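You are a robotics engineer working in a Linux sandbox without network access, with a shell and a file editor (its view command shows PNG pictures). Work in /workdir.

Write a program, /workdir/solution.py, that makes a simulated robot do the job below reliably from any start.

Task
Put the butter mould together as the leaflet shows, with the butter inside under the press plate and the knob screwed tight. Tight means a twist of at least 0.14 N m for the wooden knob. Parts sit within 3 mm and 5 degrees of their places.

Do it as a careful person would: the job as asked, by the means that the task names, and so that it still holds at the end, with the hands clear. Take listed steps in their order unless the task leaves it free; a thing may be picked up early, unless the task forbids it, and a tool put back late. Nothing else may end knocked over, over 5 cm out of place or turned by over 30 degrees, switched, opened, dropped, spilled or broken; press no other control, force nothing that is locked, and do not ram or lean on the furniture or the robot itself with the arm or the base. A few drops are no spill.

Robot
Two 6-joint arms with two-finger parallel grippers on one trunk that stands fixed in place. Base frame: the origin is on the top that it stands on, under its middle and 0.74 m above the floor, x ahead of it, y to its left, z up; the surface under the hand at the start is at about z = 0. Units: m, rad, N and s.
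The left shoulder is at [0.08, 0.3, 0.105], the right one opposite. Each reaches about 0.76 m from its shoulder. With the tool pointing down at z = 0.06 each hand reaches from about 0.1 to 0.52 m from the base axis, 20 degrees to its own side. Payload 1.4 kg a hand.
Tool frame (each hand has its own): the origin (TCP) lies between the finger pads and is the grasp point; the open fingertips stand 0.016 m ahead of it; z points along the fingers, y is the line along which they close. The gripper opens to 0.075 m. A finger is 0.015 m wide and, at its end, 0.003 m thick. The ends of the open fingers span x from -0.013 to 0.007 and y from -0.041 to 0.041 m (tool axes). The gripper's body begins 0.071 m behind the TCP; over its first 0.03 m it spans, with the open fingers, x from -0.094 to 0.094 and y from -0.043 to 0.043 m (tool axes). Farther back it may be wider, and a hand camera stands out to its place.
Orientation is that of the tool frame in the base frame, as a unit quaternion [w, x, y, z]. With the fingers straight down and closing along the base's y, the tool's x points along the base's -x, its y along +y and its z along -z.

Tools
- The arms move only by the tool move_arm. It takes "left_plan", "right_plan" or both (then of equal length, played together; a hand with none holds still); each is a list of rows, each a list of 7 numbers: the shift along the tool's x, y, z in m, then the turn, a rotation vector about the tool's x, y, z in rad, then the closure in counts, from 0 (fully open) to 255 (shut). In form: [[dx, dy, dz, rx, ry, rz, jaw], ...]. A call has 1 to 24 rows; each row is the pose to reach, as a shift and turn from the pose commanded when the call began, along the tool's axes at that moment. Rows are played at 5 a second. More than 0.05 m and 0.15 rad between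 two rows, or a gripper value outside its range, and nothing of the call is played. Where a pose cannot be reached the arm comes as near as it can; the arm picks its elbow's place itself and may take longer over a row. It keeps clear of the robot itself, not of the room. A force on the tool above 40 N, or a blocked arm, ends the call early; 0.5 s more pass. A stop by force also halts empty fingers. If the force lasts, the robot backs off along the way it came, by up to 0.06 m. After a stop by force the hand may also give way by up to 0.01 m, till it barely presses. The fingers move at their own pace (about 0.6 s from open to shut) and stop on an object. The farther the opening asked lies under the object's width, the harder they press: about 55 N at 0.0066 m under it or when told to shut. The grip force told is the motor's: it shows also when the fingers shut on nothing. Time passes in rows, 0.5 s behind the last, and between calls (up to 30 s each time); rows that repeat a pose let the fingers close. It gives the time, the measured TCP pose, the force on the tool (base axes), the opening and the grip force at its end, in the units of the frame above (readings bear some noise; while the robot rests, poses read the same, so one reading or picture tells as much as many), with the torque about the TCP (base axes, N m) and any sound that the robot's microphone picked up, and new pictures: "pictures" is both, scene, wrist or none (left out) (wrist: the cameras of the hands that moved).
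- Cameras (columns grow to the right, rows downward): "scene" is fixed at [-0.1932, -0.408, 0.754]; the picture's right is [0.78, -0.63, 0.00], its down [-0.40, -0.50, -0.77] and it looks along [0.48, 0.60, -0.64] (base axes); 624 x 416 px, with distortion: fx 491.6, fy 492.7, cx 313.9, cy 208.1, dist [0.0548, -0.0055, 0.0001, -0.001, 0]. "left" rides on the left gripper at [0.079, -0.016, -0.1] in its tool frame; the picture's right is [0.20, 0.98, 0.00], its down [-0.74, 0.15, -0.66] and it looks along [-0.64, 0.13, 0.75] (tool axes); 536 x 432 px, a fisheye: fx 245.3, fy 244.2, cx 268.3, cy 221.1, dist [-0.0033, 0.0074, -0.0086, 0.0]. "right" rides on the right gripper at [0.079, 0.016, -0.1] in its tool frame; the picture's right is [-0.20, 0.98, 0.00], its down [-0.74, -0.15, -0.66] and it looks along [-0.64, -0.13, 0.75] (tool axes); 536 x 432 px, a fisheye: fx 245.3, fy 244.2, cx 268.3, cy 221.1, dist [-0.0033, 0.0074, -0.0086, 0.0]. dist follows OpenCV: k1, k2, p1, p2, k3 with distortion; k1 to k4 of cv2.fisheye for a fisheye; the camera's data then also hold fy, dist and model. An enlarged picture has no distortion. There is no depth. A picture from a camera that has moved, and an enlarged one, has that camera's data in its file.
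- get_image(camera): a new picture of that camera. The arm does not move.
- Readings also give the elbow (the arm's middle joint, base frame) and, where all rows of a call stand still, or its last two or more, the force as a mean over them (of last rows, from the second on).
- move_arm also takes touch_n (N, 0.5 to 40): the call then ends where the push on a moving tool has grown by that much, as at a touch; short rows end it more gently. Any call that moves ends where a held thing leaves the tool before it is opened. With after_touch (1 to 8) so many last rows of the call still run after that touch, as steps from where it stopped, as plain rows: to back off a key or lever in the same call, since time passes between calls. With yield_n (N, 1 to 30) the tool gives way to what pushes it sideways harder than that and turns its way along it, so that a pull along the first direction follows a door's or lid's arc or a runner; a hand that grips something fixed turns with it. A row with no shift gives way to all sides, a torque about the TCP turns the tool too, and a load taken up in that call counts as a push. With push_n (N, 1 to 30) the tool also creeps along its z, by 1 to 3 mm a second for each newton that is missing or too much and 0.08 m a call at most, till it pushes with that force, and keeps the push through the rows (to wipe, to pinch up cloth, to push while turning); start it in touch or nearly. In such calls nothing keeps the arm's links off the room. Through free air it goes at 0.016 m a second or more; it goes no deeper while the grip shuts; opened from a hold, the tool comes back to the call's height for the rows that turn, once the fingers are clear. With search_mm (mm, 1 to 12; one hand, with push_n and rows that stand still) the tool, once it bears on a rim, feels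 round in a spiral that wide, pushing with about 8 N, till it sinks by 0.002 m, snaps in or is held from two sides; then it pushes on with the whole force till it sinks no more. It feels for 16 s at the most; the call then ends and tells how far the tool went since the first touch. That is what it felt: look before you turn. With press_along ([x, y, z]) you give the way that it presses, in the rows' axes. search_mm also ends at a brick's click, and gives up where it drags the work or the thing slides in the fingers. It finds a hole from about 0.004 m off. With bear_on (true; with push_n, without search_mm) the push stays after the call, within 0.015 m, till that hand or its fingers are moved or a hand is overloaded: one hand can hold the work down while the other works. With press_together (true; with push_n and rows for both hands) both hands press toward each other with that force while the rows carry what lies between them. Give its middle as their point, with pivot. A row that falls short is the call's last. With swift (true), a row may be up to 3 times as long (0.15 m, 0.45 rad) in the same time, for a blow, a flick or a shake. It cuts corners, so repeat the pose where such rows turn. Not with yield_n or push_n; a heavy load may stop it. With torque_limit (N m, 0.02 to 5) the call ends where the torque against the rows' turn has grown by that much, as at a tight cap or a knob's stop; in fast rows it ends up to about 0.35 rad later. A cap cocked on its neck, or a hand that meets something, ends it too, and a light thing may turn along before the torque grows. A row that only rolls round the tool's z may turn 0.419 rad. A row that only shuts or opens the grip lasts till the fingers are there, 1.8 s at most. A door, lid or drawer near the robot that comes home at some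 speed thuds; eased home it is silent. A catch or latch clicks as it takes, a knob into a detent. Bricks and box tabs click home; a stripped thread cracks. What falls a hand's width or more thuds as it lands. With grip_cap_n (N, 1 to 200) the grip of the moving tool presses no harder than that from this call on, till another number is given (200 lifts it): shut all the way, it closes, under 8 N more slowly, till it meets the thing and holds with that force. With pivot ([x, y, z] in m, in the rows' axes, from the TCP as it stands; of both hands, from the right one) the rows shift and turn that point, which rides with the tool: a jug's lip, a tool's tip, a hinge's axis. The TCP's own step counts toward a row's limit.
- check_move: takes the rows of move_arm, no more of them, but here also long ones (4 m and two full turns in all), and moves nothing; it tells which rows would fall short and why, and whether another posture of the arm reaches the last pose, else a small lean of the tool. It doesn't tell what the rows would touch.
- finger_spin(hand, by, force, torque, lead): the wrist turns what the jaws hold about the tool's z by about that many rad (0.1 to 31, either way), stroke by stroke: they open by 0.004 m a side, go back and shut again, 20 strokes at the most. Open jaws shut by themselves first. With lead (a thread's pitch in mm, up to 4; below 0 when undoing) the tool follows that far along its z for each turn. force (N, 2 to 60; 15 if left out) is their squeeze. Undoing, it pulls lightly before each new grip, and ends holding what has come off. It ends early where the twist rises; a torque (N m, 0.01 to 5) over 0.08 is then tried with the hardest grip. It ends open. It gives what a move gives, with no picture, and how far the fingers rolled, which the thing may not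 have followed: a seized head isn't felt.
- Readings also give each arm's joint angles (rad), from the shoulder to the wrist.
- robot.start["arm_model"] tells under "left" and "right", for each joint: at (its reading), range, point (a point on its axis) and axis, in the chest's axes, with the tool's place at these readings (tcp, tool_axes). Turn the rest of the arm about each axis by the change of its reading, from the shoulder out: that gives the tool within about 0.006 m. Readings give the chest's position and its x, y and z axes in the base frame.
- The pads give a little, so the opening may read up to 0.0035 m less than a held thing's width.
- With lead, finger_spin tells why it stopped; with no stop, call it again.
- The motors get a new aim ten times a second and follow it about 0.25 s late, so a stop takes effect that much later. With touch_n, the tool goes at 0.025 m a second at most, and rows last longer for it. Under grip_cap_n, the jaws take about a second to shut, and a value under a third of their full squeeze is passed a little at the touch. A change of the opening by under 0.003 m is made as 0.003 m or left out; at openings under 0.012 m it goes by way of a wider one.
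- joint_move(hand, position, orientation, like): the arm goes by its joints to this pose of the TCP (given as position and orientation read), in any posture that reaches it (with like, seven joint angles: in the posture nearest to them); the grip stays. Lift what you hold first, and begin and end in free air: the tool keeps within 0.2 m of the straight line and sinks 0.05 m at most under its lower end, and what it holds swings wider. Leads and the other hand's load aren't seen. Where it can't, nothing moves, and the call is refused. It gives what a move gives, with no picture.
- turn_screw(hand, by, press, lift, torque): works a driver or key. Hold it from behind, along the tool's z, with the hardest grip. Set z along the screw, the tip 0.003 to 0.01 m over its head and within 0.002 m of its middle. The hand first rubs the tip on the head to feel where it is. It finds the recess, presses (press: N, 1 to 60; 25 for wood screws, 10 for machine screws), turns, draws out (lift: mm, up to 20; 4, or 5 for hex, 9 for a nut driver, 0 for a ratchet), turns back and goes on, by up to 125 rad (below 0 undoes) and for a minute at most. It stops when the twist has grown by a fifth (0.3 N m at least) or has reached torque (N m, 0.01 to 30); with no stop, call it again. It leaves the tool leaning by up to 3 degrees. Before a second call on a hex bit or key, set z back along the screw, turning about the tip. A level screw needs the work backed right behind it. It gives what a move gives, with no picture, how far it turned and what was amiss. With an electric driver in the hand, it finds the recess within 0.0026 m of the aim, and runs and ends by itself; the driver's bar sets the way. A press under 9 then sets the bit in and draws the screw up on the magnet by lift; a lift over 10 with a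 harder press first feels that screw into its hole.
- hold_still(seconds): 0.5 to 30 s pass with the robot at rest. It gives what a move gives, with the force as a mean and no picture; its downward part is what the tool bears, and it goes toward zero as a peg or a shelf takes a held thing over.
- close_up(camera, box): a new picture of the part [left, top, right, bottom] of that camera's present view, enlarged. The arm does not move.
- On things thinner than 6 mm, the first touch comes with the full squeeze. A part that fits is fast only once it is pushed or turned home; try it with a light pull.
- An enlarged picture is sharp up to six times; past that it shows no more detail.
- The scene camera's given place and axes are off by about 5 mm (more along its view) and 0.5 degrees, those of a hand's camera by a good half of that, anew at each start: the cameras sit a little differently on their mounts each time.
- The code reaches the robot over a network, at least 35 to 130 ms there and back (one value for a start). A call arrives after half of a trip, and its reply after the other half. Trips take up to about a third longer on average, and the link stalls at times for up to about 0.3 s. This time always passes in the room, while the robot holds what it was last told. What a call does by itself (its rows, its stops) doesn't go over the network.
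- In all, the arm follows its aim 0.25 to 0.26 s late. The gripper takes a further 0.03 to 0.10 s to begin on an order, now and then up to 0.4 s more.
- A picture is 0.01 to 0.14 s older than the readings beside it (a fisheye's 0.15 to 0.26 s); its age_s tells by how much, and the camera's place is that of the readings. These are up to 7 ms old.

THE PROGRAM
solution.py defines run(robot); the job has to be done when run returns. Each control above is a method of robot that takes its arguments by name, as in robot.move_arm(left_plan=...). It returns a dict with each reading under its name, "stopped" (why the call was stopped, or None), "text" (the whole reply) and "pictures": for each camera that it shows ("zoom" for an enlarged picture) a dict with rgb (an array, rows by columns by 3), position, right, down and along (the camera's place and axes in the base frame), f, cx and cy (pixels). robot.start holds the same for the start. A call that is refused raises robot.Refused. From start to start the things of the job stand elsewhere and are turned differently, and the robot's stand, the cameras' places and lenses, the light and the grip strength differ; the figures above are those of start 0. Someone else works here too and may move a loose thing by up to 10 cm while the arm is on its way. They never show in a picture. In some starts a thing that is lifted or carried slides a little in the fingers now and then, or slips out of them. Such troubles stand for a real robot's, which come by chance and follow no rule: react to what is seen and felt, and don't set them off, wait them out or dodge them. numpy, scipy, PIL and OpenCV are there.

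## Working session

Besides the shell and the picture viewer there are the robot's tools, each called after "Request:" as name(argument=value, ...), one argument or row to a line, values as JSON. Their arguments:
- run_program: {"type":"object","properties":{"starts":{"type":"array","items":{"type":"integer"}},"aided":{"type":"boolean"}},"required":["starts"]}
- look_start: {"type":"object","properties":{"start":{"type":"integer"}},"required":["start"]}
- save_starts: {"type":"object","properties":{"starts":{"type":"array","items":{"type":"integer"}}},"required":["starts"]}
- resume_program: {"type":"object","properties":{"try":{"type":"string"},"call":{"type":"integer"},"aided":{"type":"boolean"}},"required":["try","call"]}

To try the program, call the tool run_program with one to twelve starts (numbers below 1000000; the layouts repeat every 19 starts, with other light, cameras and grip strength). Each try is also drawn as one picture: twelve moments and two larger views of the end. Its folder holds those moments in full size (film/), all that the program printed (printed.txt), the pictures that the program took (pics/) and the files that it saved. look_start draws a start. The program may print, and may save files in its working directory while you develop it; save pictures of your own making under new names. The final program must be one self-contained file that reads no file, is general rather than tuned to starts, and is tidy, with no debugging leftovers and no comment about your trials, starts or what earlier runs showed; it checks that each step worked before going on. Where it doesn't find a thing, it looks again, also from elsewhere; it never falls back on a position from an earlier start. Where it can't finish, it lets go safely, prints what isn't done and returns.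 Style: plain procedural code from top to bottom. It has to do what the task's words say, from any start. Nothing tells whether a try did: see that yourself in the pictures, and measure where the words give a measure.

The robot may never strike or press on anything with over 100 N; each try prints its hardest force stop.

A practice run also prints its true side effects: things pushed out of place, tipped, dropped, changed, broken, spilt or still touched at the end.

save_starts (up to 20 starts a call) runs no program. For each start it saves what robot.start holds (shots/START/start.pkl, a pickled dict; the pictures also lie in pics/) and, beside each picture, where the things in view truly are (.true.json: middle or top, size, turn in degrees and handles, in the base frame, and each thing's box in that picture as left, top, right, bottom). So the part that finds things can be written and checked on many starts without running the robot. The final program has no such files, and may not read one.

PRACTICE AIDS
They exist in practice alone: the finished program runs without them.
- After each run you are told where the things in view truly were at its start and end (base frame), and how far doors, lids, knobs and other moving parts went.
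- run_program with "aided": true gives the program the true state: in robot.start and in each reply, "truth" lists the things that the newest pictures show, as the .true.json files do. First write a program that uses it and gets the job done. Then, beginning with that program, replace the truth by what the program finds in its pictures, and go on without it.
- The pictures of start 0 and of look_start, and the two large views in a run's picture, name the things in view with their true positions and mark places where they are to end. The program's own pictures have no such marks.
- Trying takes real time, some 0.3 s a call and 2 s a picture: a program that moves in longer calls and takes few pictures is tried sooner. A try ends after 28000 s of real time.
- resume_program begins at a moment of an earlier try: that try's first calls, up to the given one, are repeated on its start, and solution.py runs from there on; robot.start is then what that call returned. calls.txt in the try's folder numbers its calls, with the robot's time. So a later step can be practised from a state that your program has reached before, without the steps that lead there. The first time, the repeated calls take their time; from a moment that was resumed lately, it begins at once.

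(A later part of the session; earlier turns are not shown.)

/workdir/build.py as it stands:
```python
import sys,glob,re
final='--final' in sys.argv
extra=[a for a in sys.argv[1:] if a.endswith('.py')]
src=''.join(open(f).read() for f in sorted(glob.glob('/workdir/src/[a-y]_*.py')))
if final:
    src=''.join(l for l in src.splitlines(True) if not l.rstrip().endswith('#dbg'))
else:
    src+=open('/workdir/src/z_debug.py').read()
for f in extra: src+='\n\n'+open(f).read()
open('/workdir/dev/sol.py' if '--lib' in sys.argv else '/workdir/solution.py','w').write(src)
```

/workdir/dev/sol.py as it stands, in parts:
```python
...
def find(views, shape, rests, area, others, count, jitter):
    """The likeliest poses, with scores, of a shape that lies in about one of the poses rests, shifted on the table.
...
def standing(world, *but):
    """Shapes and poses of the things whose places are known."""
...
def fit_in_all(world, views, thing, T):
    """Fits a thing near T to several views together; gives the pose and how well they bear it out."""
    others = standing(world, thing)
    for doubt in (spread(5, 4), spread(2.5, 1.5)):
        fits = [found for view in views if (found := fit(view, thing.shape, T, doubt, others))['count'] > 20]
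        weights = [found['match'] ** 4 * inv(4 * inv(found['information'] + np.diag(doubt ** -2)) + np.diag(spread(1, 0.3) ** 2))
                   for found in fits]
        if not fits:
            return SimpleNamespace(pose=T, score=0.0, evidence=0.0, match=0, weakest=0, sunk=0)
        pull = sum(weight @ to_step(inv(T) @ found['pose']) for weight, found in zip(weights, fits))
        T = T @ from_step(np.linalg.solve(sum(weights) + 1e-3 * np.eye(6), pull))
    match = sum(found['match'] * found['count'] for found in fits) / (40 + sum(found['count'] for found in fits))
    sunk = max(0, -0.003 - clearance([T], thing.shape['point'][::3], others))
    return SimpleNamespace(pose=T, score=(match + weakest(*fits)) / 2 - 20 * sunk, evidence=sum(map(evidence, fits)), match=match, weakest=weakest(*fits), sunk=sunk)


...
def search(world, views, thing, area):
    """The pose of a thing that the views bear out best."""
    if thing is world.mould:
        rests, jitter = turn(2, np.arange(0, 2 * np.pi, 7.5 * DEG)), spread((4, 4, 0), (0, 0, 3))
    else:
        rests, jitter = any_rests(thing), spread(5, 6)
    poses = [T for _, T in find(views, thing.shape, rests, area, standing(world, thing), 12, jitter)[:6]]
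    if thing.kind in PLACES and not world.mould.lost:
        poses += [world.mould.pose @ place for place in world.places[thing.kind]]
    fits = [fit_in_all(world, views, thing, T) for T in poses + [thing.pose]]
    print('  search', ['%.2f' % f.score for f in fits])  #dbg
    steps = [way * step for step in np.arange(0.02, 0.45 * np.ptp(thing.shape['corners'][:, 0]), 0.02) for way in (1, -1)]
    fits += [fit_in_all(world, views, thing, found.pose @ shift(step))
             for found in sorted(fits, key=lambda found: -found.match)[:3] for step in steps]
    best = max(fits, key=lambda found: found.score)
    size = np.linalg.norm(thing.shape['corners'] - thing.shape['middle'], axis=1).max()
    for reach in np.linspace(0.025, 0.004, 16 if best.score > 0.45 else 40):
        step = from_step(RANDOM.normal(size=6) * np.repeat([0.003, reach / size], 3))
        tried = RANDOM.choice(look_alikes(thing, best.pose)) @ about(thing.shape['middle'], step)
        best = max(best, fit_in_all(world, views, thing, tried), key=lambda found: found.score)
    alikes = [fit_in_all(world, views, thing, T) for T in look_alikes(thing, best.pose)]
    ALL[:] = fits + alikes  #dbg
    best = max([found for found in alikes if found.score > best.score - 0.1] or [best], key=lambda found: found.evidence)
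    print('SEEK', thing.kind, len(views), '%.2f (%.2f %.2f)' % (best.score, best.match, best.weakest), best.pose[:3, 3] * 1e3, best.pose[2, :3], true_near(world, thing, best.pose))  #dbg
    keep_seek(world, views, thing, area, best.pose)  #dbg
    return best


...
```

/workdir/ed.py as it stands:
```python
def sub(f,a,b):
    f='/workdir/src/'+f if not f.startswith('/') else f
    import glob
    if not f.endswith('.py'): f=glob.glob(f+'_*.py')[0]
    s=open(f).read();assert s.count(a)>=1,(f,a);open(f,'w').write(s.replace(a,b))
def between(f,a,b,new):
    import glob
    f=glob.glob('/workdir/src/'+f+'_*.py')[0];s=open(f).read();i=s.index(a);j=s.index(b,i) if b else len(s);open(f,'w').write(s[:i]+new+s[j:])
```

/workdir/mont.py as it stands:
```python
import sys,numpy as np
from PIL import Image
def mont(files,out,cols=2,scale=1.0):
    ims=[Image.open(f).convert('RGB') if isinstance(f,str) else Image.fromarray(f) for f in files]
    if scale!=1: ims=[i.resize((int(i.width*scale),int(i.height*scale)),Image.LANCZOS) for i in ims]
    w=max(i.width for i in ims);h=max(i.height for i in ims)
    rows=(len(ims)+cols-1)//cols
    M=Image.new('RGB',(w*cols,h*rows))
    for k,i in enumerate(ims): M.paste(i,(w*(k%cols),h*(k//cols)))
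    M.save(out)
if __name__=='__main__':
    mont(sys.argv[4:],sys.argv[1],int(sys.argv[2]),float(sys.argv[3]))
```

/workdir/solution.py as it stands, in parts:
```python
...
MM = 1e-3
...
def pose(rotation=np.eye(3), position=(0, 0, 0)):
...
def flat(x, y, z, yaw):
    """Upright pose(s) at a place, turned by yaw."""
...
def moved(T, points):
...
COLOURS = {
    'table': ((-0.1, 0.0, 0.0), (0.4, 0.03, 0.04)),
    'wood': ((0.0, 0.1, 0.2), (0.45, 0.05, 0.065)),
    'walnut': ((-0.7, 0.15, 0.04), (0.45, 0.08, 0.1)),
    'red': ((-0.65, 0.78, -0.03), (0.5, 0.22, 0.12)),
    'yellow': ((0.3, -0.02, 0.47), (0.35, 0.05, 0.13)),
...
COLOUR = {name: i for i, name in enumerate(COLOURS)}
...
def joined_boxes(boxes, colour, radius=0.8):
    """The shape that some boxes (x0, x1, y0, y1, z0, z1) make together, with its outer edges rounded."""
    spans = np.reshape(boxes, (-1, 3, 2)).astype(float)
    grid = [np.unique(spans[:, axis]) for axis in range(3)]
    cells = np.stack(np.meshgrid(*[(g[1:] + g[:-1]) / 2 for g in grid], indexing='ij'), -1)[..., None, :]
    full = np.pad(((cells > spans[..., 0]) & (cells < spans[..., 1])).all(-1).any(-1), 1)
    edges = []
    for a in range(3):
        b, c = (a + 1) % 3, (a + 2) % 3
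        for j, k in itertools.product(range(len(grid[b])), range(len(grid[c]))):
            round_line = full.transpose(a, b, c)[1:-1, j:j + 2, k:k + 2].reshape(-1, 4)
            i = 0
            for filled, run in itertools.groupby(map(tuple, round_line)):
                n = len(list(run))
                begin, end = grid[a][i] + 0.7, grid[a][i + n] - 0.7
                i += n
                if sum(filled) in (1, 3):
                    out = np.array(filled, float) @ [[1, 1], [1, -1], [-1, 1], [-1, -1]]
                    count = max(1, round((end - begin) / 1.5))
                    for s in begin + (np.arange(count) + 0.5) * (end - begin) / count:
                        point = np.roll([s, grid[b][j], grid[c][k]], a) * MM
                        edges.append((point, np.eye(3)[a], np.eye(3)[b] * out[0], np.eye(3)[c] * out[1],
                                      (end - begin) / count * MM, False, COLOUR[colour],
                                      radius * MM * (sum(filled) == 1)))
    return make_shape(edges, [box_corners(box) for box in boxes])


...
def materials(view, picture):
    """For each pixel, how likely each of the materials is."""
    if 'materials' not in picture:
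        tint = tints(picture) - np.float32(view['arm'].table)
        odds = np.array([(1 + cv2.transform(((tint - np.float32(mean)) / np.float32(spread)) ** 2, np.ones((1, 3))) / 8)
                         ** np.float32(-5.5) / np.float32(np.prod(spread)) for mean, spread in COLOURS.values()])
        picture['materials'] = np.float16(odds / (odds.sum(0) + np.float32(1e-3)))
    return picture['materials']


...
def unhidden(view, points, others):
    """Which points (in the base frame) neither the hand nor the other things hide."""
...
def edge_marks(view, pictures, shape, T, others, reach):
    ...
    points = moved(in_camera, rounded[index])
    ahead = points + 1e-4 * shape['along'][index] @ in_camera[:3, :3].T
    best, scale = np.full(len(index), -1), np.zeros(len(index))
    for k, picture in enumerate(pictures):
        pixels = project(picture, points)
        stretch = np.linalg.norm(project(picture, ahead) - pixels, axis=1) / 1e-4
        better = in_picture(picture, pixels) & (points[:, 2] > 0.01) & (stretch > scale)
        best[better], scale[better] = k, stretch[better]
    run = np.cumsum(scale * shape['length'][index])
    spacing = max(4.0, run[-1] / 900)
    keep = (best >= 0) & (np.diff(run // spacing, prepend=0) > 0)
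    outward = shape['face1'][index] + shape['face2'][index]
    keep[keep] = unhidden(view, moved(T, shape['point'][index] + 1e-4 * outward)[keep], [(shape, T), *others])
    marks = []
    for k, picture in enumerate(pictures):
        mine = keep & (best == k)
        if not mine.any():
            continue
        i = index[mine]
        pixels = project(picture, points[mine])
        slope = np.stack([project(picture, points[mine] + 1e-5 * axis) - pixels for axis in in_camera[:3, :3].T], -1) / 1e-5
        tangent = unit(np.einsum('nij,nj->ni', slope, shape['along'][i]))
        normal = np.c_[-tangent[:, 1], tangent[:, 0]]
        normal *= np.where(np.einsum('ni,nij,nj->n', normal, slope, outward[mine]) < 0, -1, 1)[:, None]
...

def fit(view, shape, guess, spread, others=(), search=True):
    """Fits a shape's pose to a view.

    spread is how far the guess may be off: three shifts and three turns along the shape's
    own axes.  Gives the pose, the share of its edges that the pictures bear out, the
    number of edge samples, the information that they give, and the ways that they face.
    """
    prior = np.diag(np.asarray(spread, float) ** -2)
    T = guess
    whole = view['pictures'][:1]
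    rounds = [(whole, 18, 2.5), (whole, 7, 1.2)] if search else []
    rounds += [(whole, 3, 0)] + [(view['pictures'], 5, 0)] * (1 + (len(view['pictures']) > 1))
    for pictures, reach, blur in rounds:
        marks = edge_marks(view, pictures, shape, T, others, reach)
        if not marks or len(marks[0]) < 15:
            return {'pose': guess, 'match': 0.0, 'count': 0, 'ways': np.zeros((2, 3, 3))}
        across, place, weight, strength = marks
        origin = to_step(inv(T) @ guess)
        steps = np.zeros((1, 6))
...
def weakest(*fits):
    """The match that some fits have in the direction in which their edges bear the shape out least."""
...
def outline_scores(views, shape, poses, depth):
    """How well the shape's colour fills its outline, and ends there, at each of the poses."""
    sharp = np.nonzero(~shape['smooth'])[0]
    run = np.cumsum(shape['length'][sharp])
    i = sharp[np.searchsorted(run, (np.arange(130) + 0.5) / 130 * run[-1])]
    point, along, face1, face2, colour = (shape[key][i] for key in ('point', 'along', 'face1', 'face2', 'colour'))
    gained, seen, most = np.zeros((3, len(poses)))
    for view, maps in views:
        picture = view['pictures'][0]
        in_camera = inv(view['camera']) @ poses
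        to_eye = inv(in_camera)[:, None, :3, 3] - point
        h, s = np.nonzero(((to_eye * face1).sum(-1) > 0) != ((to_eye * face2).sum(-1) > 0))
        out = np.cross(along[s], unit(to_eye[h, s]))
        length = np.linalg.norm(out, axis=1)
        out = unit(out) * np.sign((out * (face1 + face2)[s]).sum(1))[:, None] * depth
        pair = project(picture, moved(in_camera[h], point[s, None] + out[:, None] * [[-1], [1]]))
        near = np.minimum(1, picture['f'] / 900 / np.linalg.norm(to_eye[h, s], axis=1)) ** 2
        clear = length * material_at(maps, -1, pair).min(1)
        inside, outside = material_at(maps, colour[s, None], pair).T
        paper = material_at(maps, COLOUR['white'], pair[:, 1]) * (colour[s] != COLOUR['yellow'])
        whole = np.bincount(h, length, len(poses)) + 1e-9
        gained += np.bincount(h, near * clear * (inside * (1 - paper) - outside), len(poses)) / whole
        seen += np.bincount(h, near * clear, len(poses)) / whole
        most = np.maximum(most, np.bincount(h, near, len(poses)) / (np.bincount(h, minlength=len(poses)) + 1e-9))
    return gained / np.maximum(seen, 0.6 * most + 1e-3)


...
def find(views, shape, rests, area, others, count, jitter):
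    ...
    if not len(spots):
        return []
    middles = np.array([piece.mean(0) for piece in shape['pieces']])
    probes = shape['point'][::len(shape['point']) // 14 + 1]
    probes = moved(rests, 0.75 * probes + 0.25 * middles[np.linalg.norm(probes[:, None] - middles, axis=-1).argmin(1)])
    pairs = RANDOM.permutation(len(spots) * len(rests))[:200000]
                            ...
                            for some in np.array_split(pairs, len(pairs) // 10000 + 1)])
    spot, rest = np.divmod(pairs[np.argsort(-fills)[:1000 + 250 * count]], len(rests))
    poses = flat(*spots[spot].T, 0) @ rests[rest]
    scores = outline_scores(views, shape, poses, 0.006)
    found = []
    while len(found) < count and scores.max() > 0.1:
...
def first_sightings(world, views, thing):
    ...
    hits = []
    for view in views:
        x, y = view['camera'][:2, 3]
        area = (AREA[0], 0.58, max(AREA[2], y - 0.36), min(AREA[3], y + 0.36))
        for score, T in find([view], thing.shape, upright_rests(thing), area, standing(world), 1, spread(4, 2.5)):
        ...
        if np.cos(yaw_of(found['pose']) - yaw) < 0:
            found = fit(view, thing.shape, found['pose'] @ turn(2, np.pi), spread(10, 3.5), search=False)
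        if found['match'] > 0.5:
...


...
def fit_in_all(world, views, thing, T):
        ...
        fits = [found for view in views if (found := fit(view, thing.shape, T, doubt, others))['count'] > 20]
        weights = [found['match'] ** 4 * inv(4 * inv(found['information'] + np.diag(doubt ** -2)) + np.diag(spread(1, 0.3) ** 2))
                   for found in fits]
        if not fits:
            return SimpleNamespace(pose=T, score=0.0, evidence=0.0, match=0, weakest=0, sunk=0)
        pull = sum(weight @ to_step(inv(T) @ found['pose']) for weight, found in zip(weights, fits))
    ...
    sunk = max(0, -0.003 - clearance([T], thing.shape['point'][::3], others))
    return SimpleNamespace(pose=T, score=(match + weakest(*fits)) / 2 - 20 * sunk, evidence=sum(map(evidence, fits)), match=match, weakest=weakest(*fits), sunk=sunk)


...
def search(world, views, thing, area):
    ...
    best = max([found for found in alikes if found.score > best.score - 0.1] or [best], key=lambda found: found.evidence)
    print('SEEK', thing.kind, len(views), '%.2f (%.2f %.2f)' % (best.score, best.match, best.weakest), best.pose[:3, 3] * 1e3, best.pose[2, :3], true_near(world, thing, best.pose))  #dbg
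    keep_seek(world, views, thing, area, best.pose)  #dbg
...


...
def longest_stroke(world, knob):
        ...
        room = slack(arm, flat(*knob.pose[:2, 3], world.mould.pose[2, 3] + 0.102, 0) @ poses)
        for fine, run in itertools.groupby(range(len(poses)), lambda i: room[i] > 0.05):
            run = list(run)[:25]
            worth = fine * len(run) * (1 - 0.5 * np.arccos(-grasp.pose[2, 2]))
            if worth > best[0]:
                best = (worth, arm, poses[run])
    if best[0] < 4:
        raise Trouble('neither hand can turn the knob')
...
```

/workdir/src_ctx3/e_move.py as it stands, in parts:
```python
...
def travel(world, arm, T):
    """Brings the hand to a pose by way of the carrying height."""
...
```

```bash
cd /workdir/dev; sed -i "s/^out=\[\]/sol.true_near=sol.keep_seek=lambda *a:None/" t_seek.py; (python3 t_seek.py 0 039,032_start16,032_start17 > /tmp/s0.txt 2>&1 &) ; timeout 560 python3 t_seek.py 1 039,032_start16,032_start17 > /tmp/s1.txt 2>&1; sleep 15; sort /tmp/s0.txt /tmp/s1.txt
```

```text
032_start16/k004 side 4 old 2 new 2 score 0.62 m 0.62 w 0.62 s 0 | ngood 7 bad 0.41 m 0.48 w 0.34 e 40 27s [238, 188, 210, 184]
032_start16/k015 side 4 old 2 new 2 score 0.66 m 0.65 w 0.67 s 0 | ngood 13 bad 0.29 m 0.36 w 0.23 e 39 26s [262, 122, 235, 149]
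032_start16/k032 end 4 old 2 new 2 score 0.59 m 0.56 w 0.61 s 0 | ngood 14 bad 0.18 m 0.26 w 0.23 e 142 10s [88, 72]
032_start16/k058 clamp 4 old 1 new 54 score 0.16 m 0.31 w 0.26 s 6 | ngood 0 bad 0.18 m 0.34 w 0.27 e 43 17s 
032_start16/k071 butter 4 old 1 new 1 score 0.68 m 0.67 w 0.69 s 0 | ngood 11 bad 0.30 m 0.46 w 0.14 e 21 14s 
032_start16/k085 plate 4 old 2 new 2 score 0.60 m 0.58 w 0.61 s 0 | ngood 4 bad 0.32 m 0.35 w 0.30 e 23 13s 
032_start16/k094 knob 4 old 2 new 2 score 0.44 m 0.41 w 0.46 s 0 | ngood 8 bad 0.05 m 0.05 w 0.06 e 188 11s 
032_start16/k095 knob 16 old 1 new 1 score 0.46 m 0.44 w 0.49 s 0 | ngood 8 bad 0.06 m 0.07 w 0.05 e 265 19s 
032_start16/k099 knob 4 old 2 new 2 score 0.46 m 0.41 w 0.50 s 0 | ngood 8 bad 0.08 m 0.07 w 0.08 e 99 7s 
032_start16/k100 knob 16 old 1 new 2 score 0.52 m 0.49 w 0.55 s 0 | ngood 8 bad 0.08 m 0.08 w 0.08 e 99 18s 
032_start17/k004 side 4 old 23 new 172 score 0.27 m 0.28 w 0.27 s 0 | ngood 0 bad 0.27 m 0.28 w 0.27 e 172 24s [21, 18, 12, 25]
032_start17/k005 side 16 old 244 new 241 score 0.34 m 0.44 w 0.23 s 0 | ngood 0 bad 0.34 m 0.44 w 0.23 e 241 56s [128, 128, 126, 126]
032_start17/k006 side 20 old 2 new 39 score 0.28 m 0.45 w 0.12 s 0 | ngood 1 bad 0.29 m 0.45 w 0.13 e 39 87s [194, 198, 203, 194]
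032_start17/k028 side 4 old 2 new 96 score 0.20 m 0.27 w 0.13 s 0 | ngood 0 bad 0.20 m 0.27 w 0.13 e 97 31s [24, -21, 17, -12]
032_start17/k036 side 4 old 2 new 2 score 0.65 m 0.65 w 0.66 s 0 | ngood 10 bad 0.34 m 0.54 w 0.14 e 21 24s [251, 194, 221, 240]
032_start17/k044 side 4 old 3 new 3 score 0.72 m 0.73 w 0.70 s 0 | ngood 7 bad 0.36 m 0.56 w 0.16 e 22 26s [302, 222, 254, 265]
032_start17/k062 end 4 old 2 new 2 score 0.54 m 0.53 w 0.56 s 0 | ngood 14 bad 0.18 m 0.26 w 0.18 e 260 10s [78, 64]
032_start17/k074 end 4 old 1 new 2 score 0.50 m 0.51 w 0.50 s 0 | ngood 5 bad 0.21 m 0.31 w 0.19 e 22 12s [63, 54]
032_start17/k083 clamp 4 old 1 new 1 score 0.53 m 0.53 w 0.54 s 0 | ngood 2 bad 0.29 m 0.37 w 0.22 e 17 12s 
032_start17/k098 clamp 4 old 1 new 1 score 0.56 m 0.54 w 0.58 s 0 | ngood 3 bad 0.29 m 0.35 w 0.22 e 15 11s 
039_start18/k001 knob 3 old 10 new 6 score 0.42 m 0.38 w 0.45 s 0 | ngood 3 bad 0.05 m 0.06 w 0.05 e 318 9s 
039_start18/k002 knob 3 old 7 new 4 score 0.48 m 0.46 w 0.50 s 0 | ngood 3 bad 0.23 m 0.25 w 0.21 e 24 11s 
039_start18/k003 knob 16 old 5 new 5 score 0.38 m 0.35 w 0.42 s 0 | ngood 8 bad 0.05 m 0.06 w 0.04 e 316 22s 
039_start18/k004 knob 3 old 3 new 3 score 0.51 m 0.52 w 0.51 s 0 | ngood 9 bad 0.04 m 0.06 w 0.03 e 321 12s 
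039_start18/k005 knob 3 old 6 new 7 score 0.41 m 0.39 w 0.43 s 0 | ngood 7 bad 0.00 m 0.00 w 0.00 e 316 9s 
039_start18/k006 knob 3 old 3 new 3 score 0.46 m 0.48 w 0.44 s 0 | ngood 4 bad 0.28 m 0.29 w 0.26 e 16 7s 
```

```bash
cd /workdir; python3 mont.py pics/a.jpg 2 0.75 runs/032_start16/v058_seek* runs/032_start17/v028_seek*
```

```text
(no output)
```

View /workdir/pics/a.jpg

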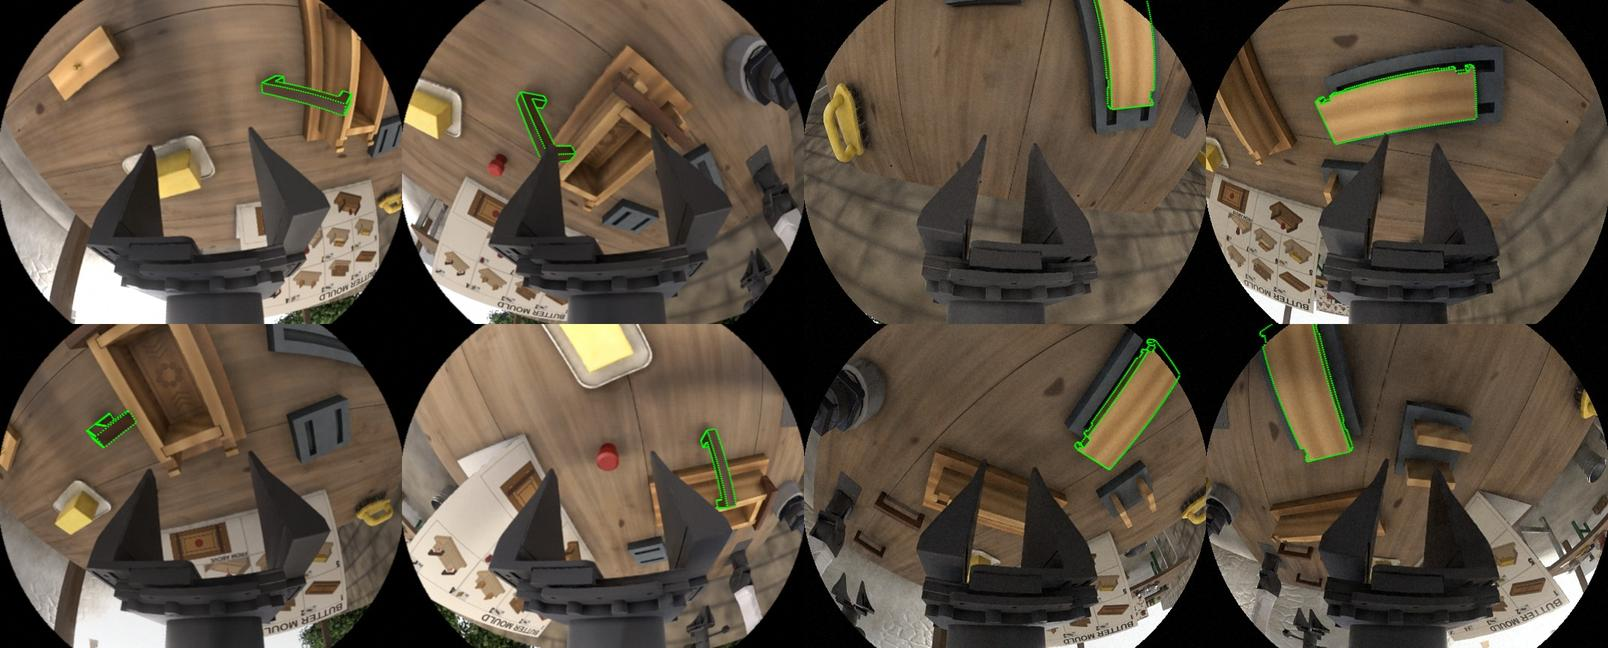

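```bash
cd /workdir; python3 - <<'E'
from ed import *
sub('f','''    poses = [T for _, T in find(views, thing.shape, rests, area, standing(world, thing), 12, jitter)[:6]]
''','''    others = standing(world, thing)
    same_colour = [(shape, T) for shape, T in others if shape['colour'][0] == thing.shape['colour'][0]]
    poses = [T for masks in (others, same_colour) for _, T in find(views, thing.shape, rests, area, masks, 12, jitter)[:5]]
''')
E
python3 build.py --lib; cd dev; (python3 t_seek.py 0 032_start16,032_start17 > /tmp/s0.txt 2>&1 &) ; timeout 560 python3 t_seek.py 1 032_start16,032_start17 > /tmp/s1.txt 2>&1; sleep 5; sort /tmp/s0.txt /tmp/s1.txt
```

```text
032_start16/k004 side 4 old 2 new 2 score 0.62 m 0.62 w 0.62 s 0 | ngood 12 bad 0.36 m 0.47 w 0.26 e 14 34s [238, 187, 210, 220]
032_start16/k015 side 4 old 2 new 2 score 0.66 m 0.65 w 0.67 s 0 | ngood 15 bad 0.30 m 0.36 w 0.23 e 39 32s [263, 120, 234, 149]
032_start16/k032 end 4 old 2 new 2 score 0.58 m 0.56 w 0.61 s 0 | ngood 17 bad 0.18 m 0.26 w 0.25 e 141 15s [89, 73]
032_start16/k058 clamp 4 old 1 new 1 score 0.63 m 0.63 w 0.64 s 0 | ngood 2 bad 0.22 m 0.29 w 0.21 e 27 25s 
032_start16/k071 butter 4 old 1 new 1 score 0.68 m 0.66 w 0.69 s 0 | ngood 14 bad 0.33 m 0.46 w 0.37 e 46 19s 
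032_start16/k085 plate 4 old 2 new 2 score 0.60 m 0.59 w 0.62 s 0 | ngood 5 bad 0.30 m 0.33 w 0.28 e 33 18s 
032_start16/k094 knob 4 old 2 new 2 score 0.43 m 0.41 w 0.45 s 0 | ngood 12 bad 0.06 m 0.06 w 0.06 e 188 15s 
032_start16/k095 knob 16 old 1 new 1 score 0.45 m 0.43 w 0.47 s 0 | ngood 12 bad 0.06 m 0.06 w 0.06 e 185 31s 
032_start16/k099 knob 4 old 2 new 2 score 0.46 m 0.41 w 0.51 s 0 | ngood 12 bad 0.08 m 0.07 w 0.08 e 99 10s 
032_start16/k100 knob 16 old 1 new 2 score 0.50 m 0.48 w 0.52 s 0 | ngood 12 bad 0.08 m 0.08 w 0.08 e 100 30s 
032_start17/k004 side 4 old 23 new 2 score 0.62 m 0.64 w 0.62 s 1 | ngood 6 bad 0.31 m 0.52 w 0.16 e 25 29s [123, 95, 104, 116]
032_start17/k005 side 16 old 244 new 2 score 0.66 m 0.70 w 0.67 s 1 | ngood 5 bad 0.30 m 0.50 w 0.25 e 16 72s [237, 173, 195, 215]
032_start17/k006 side 20 old 2 new 2 score 0.67 m 0.72 w 0.67 s 1 | ngood 7 bad 0.35 m 0.57 w 0.17 e 24 83s [385, 293, 322, 362]
032_start17/k028 side 4 old 2 new 2 score 0.66 m 0.66 w 0.65 s 0 | ngood 8 bad 0.32 m 0.52 w 0.13 e 23 34s [264, 203, 235, 226]
032_start17/k036 side 4 old 2 new 2 score 0.65 m 0.65 w 0.65 s 0 | ngood 11 bad 0.34 m 0.54 w 0.14 e 20 31s [250, 198, 218, 235]
032_start17/k044 side 4 old 3 new 3 score 0.71 m 0.73 w 0.70 s 0 | ngood 10 bad 0.37 m 0.56 w 0.19 e 23 31s [302, 222, 254, 262]
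032_start17/k062 end 4 old 2 new 2 score 0.54 m 0.53 w 0.56 s 0 | ngood 15 bad 0.29 m 0.37 w 0.22 e 26 16s [78, 65]
032_start17/k074 end 4 old 1 new 1 score 0.51 m 0.51 w 0.51 s 0 | ngood 11 bad 0.23 m 0.32 w 0.18 e 22 13s [64, 52]
032_start17/k083 clamp 4 old 1 new 1 score 0.53 m 0.52 w 0.53 s 0 | ngood 3 bad 0.27 m 0.39 w 0.15 e 28 18s 
032_start17/k098 clamp 4 old 1 new 1 score 0.56 m 0.54 w 0.58 s 0 | ngood 7 bad 0.27 m 0.38 w 0.17 e 14 15s 
```

```bash
cd /workdir; python3 - <<'E'
from ed import *
sub('a','''            for filled, run in itertools.groupby(map(tuple, round_line)):
                n = len(list(run))
                begin, end = grid[a][i] + 0.7, grid[a][i + n] - 0.7
                i += n
                if sum(filled) in (1, 3):
                    out = np.array(filled, float) @ [[1, 1], [1, -1], [-1, 1], [-1, -1]]
                    count = max(1, round((end - begin) / 1.5))
                    for s in begin + (np.arange(count) + 0.5) * (end - begin) / count:
                        point = np.roll([s, grid[b][j], grid[c][k]], a) * MM
                        edges.append((point, np.eye(3)[a], np.eye(3)[b] * out[0], np.eye(3)[c] * out[1],
                                      (end - begin) / count * MM, False, COLOUR[colour],
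                                      radius * MM * (sum(filled) == 1)))
''','''            for solid, stretch in itertools.groupby(map(tuple, round_line)):
                n = len(list(stretch))
                low, high = grid[a][i] + 0.7, grid[a][i + n] - 0.7
                i += n
                if sum(solid) in (1, 3):
                    out = np.array(solid, float) @ [[1, 1], [1, -1], [-1, 1], [-1, -1]]
                    count = max(1, round((high - low) / 1.5))
                    for s in low + (np.arange(count) + 0.5) * (high - low) / count:
                        point = np.roll([s, grid[b][j], grid[c][k]], a) * MM
                        edges.append((point, np.eye(3)[a], np.eye(3)[b] * out[0], np.eye(3)[c] * out[1],
                                      (high - low) / count * MM, False, COLOUR[colour],
                                      radius * MM * (sum(solid) == 1)))
''')
sub('b','''        odds = np.array([(1 + cv2.transform(((tint - np.float32(mean)) / np.float32(spread)) ** 2, np.ones((1, 3))) / 8)
                         ** np.float32(-5.5) / np.float32(np.prod(spread)) for mean, spread in COLOURS.values()])
''','''        odds = np.array([(1 + cv2.transform(((tint - mean) / width) ** 2, np.ones((1, 3))) / 8) ** np.float32(-5.5)
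                         / width.prod() for mean, width in np.float32(list(COLOURS.values()))])
''')
sub('b','''    run = np.cumsum(scale * shape['length'][index])
    spacing = max(4.0, run[-1] / 900)
    keep = (best >= 0) & (np.diff(run // spacing, prepend=0) > 0)
    outward = shape['face1'][index] + shape['face2'][index]
    keep[keep] = unhidden(view, moved(T, shape['point'][index] + 1e-4 * outward)[keep], [(shape, T), *others])
''','''    travel = np.cumsum(scale * shape['length'][index])
    spacing = max(4.0, travel[-1] / 900)
    used = (best >= 0) & (np.diff(travel // spacing, prepend=0) > 0)
    outward = shape['face1'][index] + shape['face2'][index]
    used[used] = unhidden(view, moved(T, shape['point'][index] + 1e-4 * outward)[used], [(shape, T), *others])
''')
sub('b',"mine = keep & (best == k)","mine = used & (best == k)")
sub('b',"def fit(view, shape, guess, spread, others=(), search=True):","def fit(view, shape, guess, doubt, others=(), widely=True):")
sub('b',"    spread is how far the guess","    doubt is how far the guess")
sub('b',"np.diag(np.asarray(spread, float) ** -2)","np.diag(doubt ** -2)")
sub('b',"if search else []","if widely else []")
sub('f',"search=False)","widely=False)")
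sub('b','''    run = np.cumsum(shape['length'][sharp])
    i = sharp[np.searchsorted(run, (np.arange(130) + 0.5) / 130 * run[-1])]
''','''    travel = np.cumsum(shape['length'][sharp])
    i = sharp[np.searchsorted(travel, (np.arange(130) + 0.5) / 130 * travel[-1])]
''')
sub('b','''    spot, rest = np.divmod(pairs[np.argsort(-fills)[:1000 + 250 * count]], len(rests))
    poses = flat(*spots[spot].T, 0) @ rests[rest]
''','''    where, how = np.divmod(pairs[np.argsort(-fills)[:1000 + 250 * count]], len(rests))
    poses = flat(*spots[where].T, 0) @ rests[how]
''')
sub('f',"        x, y = view['camera'][:2, 3]\n","        y = view['camera'][1, 3]\n")
sub('g','''        for fine, run in itertools.groupby(range(len(poses)), lambda i: room[i] > 0.05):
            run = list(run)[:25]
            worth = fine * len(run) * (1 - 0.5 * np.arccos(-grasp.pose[2, 2]))
            if worth > best[0]:
                best = (worth, arm, poses[run])
''','''        for fine, rows in itertools.groupby(range(len(poses)), (room > 0.05).item):
            rows = list(rows)[:25]
            worth = fine * len(rows) * (1 - 0.5 * np.arccos(-grasp.pose[2, 2]))
            if worth > best[0]:
                best = (worth, arm, poses[rows])
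''')
sub('f',"score=0.0, evidence=0.0, match=0, weakest=0, sunk=0)","match=0.0, score=0.0, evidence=0.0)")
sub('f',"""    return SimpleNamespace(pose=T, score=(match + weakest(*fits)) / 2 - 20 * sunk, evidence=sum(map(evidence, fits)), match=match, weakest=weakest(*fits), sunk=sunk)
""","""    score = (match + weakest(*fits)) / 2 - 20 * sunk
    return SimpleNamespace(pose=T, match=match, score=score, evidence=sum(map(evidence, fits)))
""")
sub('f',"'%.2f (%.2f %.2f)' % (best.score, best.match, best.weakest)","'%.2f (%.2f)' % (best.score, best.match)")
E
python3 build.py --final; python3 dev/lint.py solution.py; awk 'length>120{print FILENAME":"FNR": "length": "$0}' src/[a-g]_*.py | grep -v '#dbg'
```

```text
dups ['x']
unused ['run']
long []
src/b_vision.py:26: 121:             x, y = x * scale + 2 * p1 * x * y + p2 * (r2 + 2 * x * x), y * scale + 2 * p2 * x * y + p1 * (r2 + 2 * y * y)
src/b_vision.py:126: 124:         slope = np.stack([project(picture, points[mine] + 1e-5 * axis) - pixels for axis in in_camera[:3, :3].T], -1) / 1e-5
src/b_vision.py:221: 125:             mixed = (points[:, None] + np.linspace(0, 1, 5)[:, None, None, None] * (points - points[:, None])).reshape(-1, 3)
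src/b_vision.py:225: 123:     return np.array([cv2.GaussianBlur(np.float32(m), (0, 0), 1.2) for m in materials(view, picture)] + [clear], np.float16)
src/c_arm.py:78: 121:         joints = np.clip(joints + np.nan_to_num(backward(arm, T) - true_joints(arm, joints)), rough - 0.05, rough + 0.05)
src/c_arm.py:87: 123:     """How far (rad) the joints and their readings stay from their limits, and the elbow from straight, at hand pose(s)."""
src/d_plan.py:50: 121: HEIGHTS = {'side': (10, 4, -5, 3.5), 'end': (60, 55.5, -5, 3.5), 'clamp': (27, 3.2, -4, 3.2), 'butter': (60, 58, 27, 10),
src/d_plan.py:143: 121:     return standing(world, *but) + [(FOOT, shift(x, y)) for x, y in [(0, 0), *(arm.points[0, :2] for arm in world.arms)]]
src/d_plan.py:262: 122:     """Those grasps that can take the part where it lies, each with its skew and opening, and their costs for each arm."""
src/d_plan.py:263: 126:     grasps = [SimpleNamespace(**vars(g) | {'skew': g.pose @ turn(0, angle) @ inv(g.pose)}) for g in grasps for angle in skews]
src/d_plan.py:264: 125:     costs = effort(world, part.pose, [SimpleNamespace(pose=g.skew @ g.pose, hover=g.skew @ g.hover) for g in grasps])[..., 0]
src/d_plan.py:283: 121:         costs = np.minimum(*(effort(world, places, [SimpleNamespace(pose=low @ last, hover=high @ shift(z=0.005) @ first)
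src/d_plan.py:298: 126:         cv2.fillConvexPoly(taken, cv2.convexHull((moved(T, shape['corners'])[:, 1::-1] * 500 + (400, 0)).astype(np.int32)), 0)
src/d_plan.py:315: 123:     seconds = [grasp for grasp in all_grasps(part) if grasp.pose[2, 2] < -0.72 and (grasp.hover - grasp.pose)[2, 3] > 0.01]
src/d_plan.py:341: 125:     return SimpleNamespace(arm=world.arms[a], grasp=grasps[g], place=None, second=seconds[s], meeting=meetings[where[index]])
src/d_plan.py:353: 121:             return SimpleNamespace(arm=world.arms[index[0]], grasp=grasps[index[1]], place=places[index[2]], second=None)
src/e_move.py:71: 122:     """As follow, but a fading shake frees the joints of their friction, so that the sag that is left can be taken out."""
src/f_survey.py:221: 122:     fits = [fit_resting(world, whole, thing, shift(*step * along) @ thing.pose) for step in (0, -0.02, 0.02, -0.04, 0.04)]
src/f_survey.py:245: 129:         weights = [found['match'] ** 4 * inv(4 * inv(found['information'] + np.diag(doubt ** -2)) + np.diag(spread(1, 0.3) ** 2))
src/f_survey.py:277: 123:     poses = [T for masks in (others, same_colour) for _, T in find(views, thing.shape, rests, area, masks, 12, jitter)[:5]]
src/f_survey.py:282: 122:     steps = [way * step for step in np.arange(0.02, 0.45 * np.ptp(thing.shape['corners'][:, 0]), 0.02) for way in (1, -1)]
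src/f_survey.py:293: 121:     best = max([found for found in alikes if found.score > best.score - 0.1] or [best], key=lambda found: found.evidence)
src/f_survey.py:308: 129:             clear = in_picture(arm.lens, project(arm.lens, seen), 40) & ~hidden_by(hand, moved(inv(T), points), arm.mount[:3, 3])
src/g_task.py:76: 129:     fits = [fit(view, part.shape, hand @ from_step(slide) @ inv(hand) @ guess, doubt, standing(world, part)) for slide in slides]
src/g_task.py:146: 127:     return flat(0.7 * MM * np.sin(rows * np.pi / 2), MM * np.sin(rows * np.pi / 3), np.interp(rows, (0, 15), (top, bottom)), 0)
```

```bash
cd /workdir; ls; wc -l src/* solution.py; cat dev/x_stats.py; cat dev/sum.sh
```

```text
build.py
dev
ed.py
mont.py
pics
runs
shots
solution.py
src
src_ctx3
start0
tr.py
   257 src/a_shapes.py
   297 src/b_vision.py
    90 src/c_arm.py
   364 src/d_plan.py
   142 src/e_move.py
   339 src/f_survey.py
   395 src/g_task.py
    70 src/z_debug.py
  1850 solution.py
  3804 total
real_run=run
@logged
def run(robot):
    KEEP[0]=True;LIMIT[0]=5
    real_run(robot)
    print(open('full.txt').read().splitlines()[-1],file=sys.__stdout__)
#!/bin/bash
# anomalies of runs
for d in /workdir/runs/$1*; do echo "== $(basename $d)"; grep -a 'Trouble\|CHAOS\|relay\|False\|NUDG\|SEEK\|FAIL\|stopped in\|thud\|Error\|handover\|Not done' $d/full.txt | grep -av 'torque grew' | cut -c1-${2:-170}; done
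```

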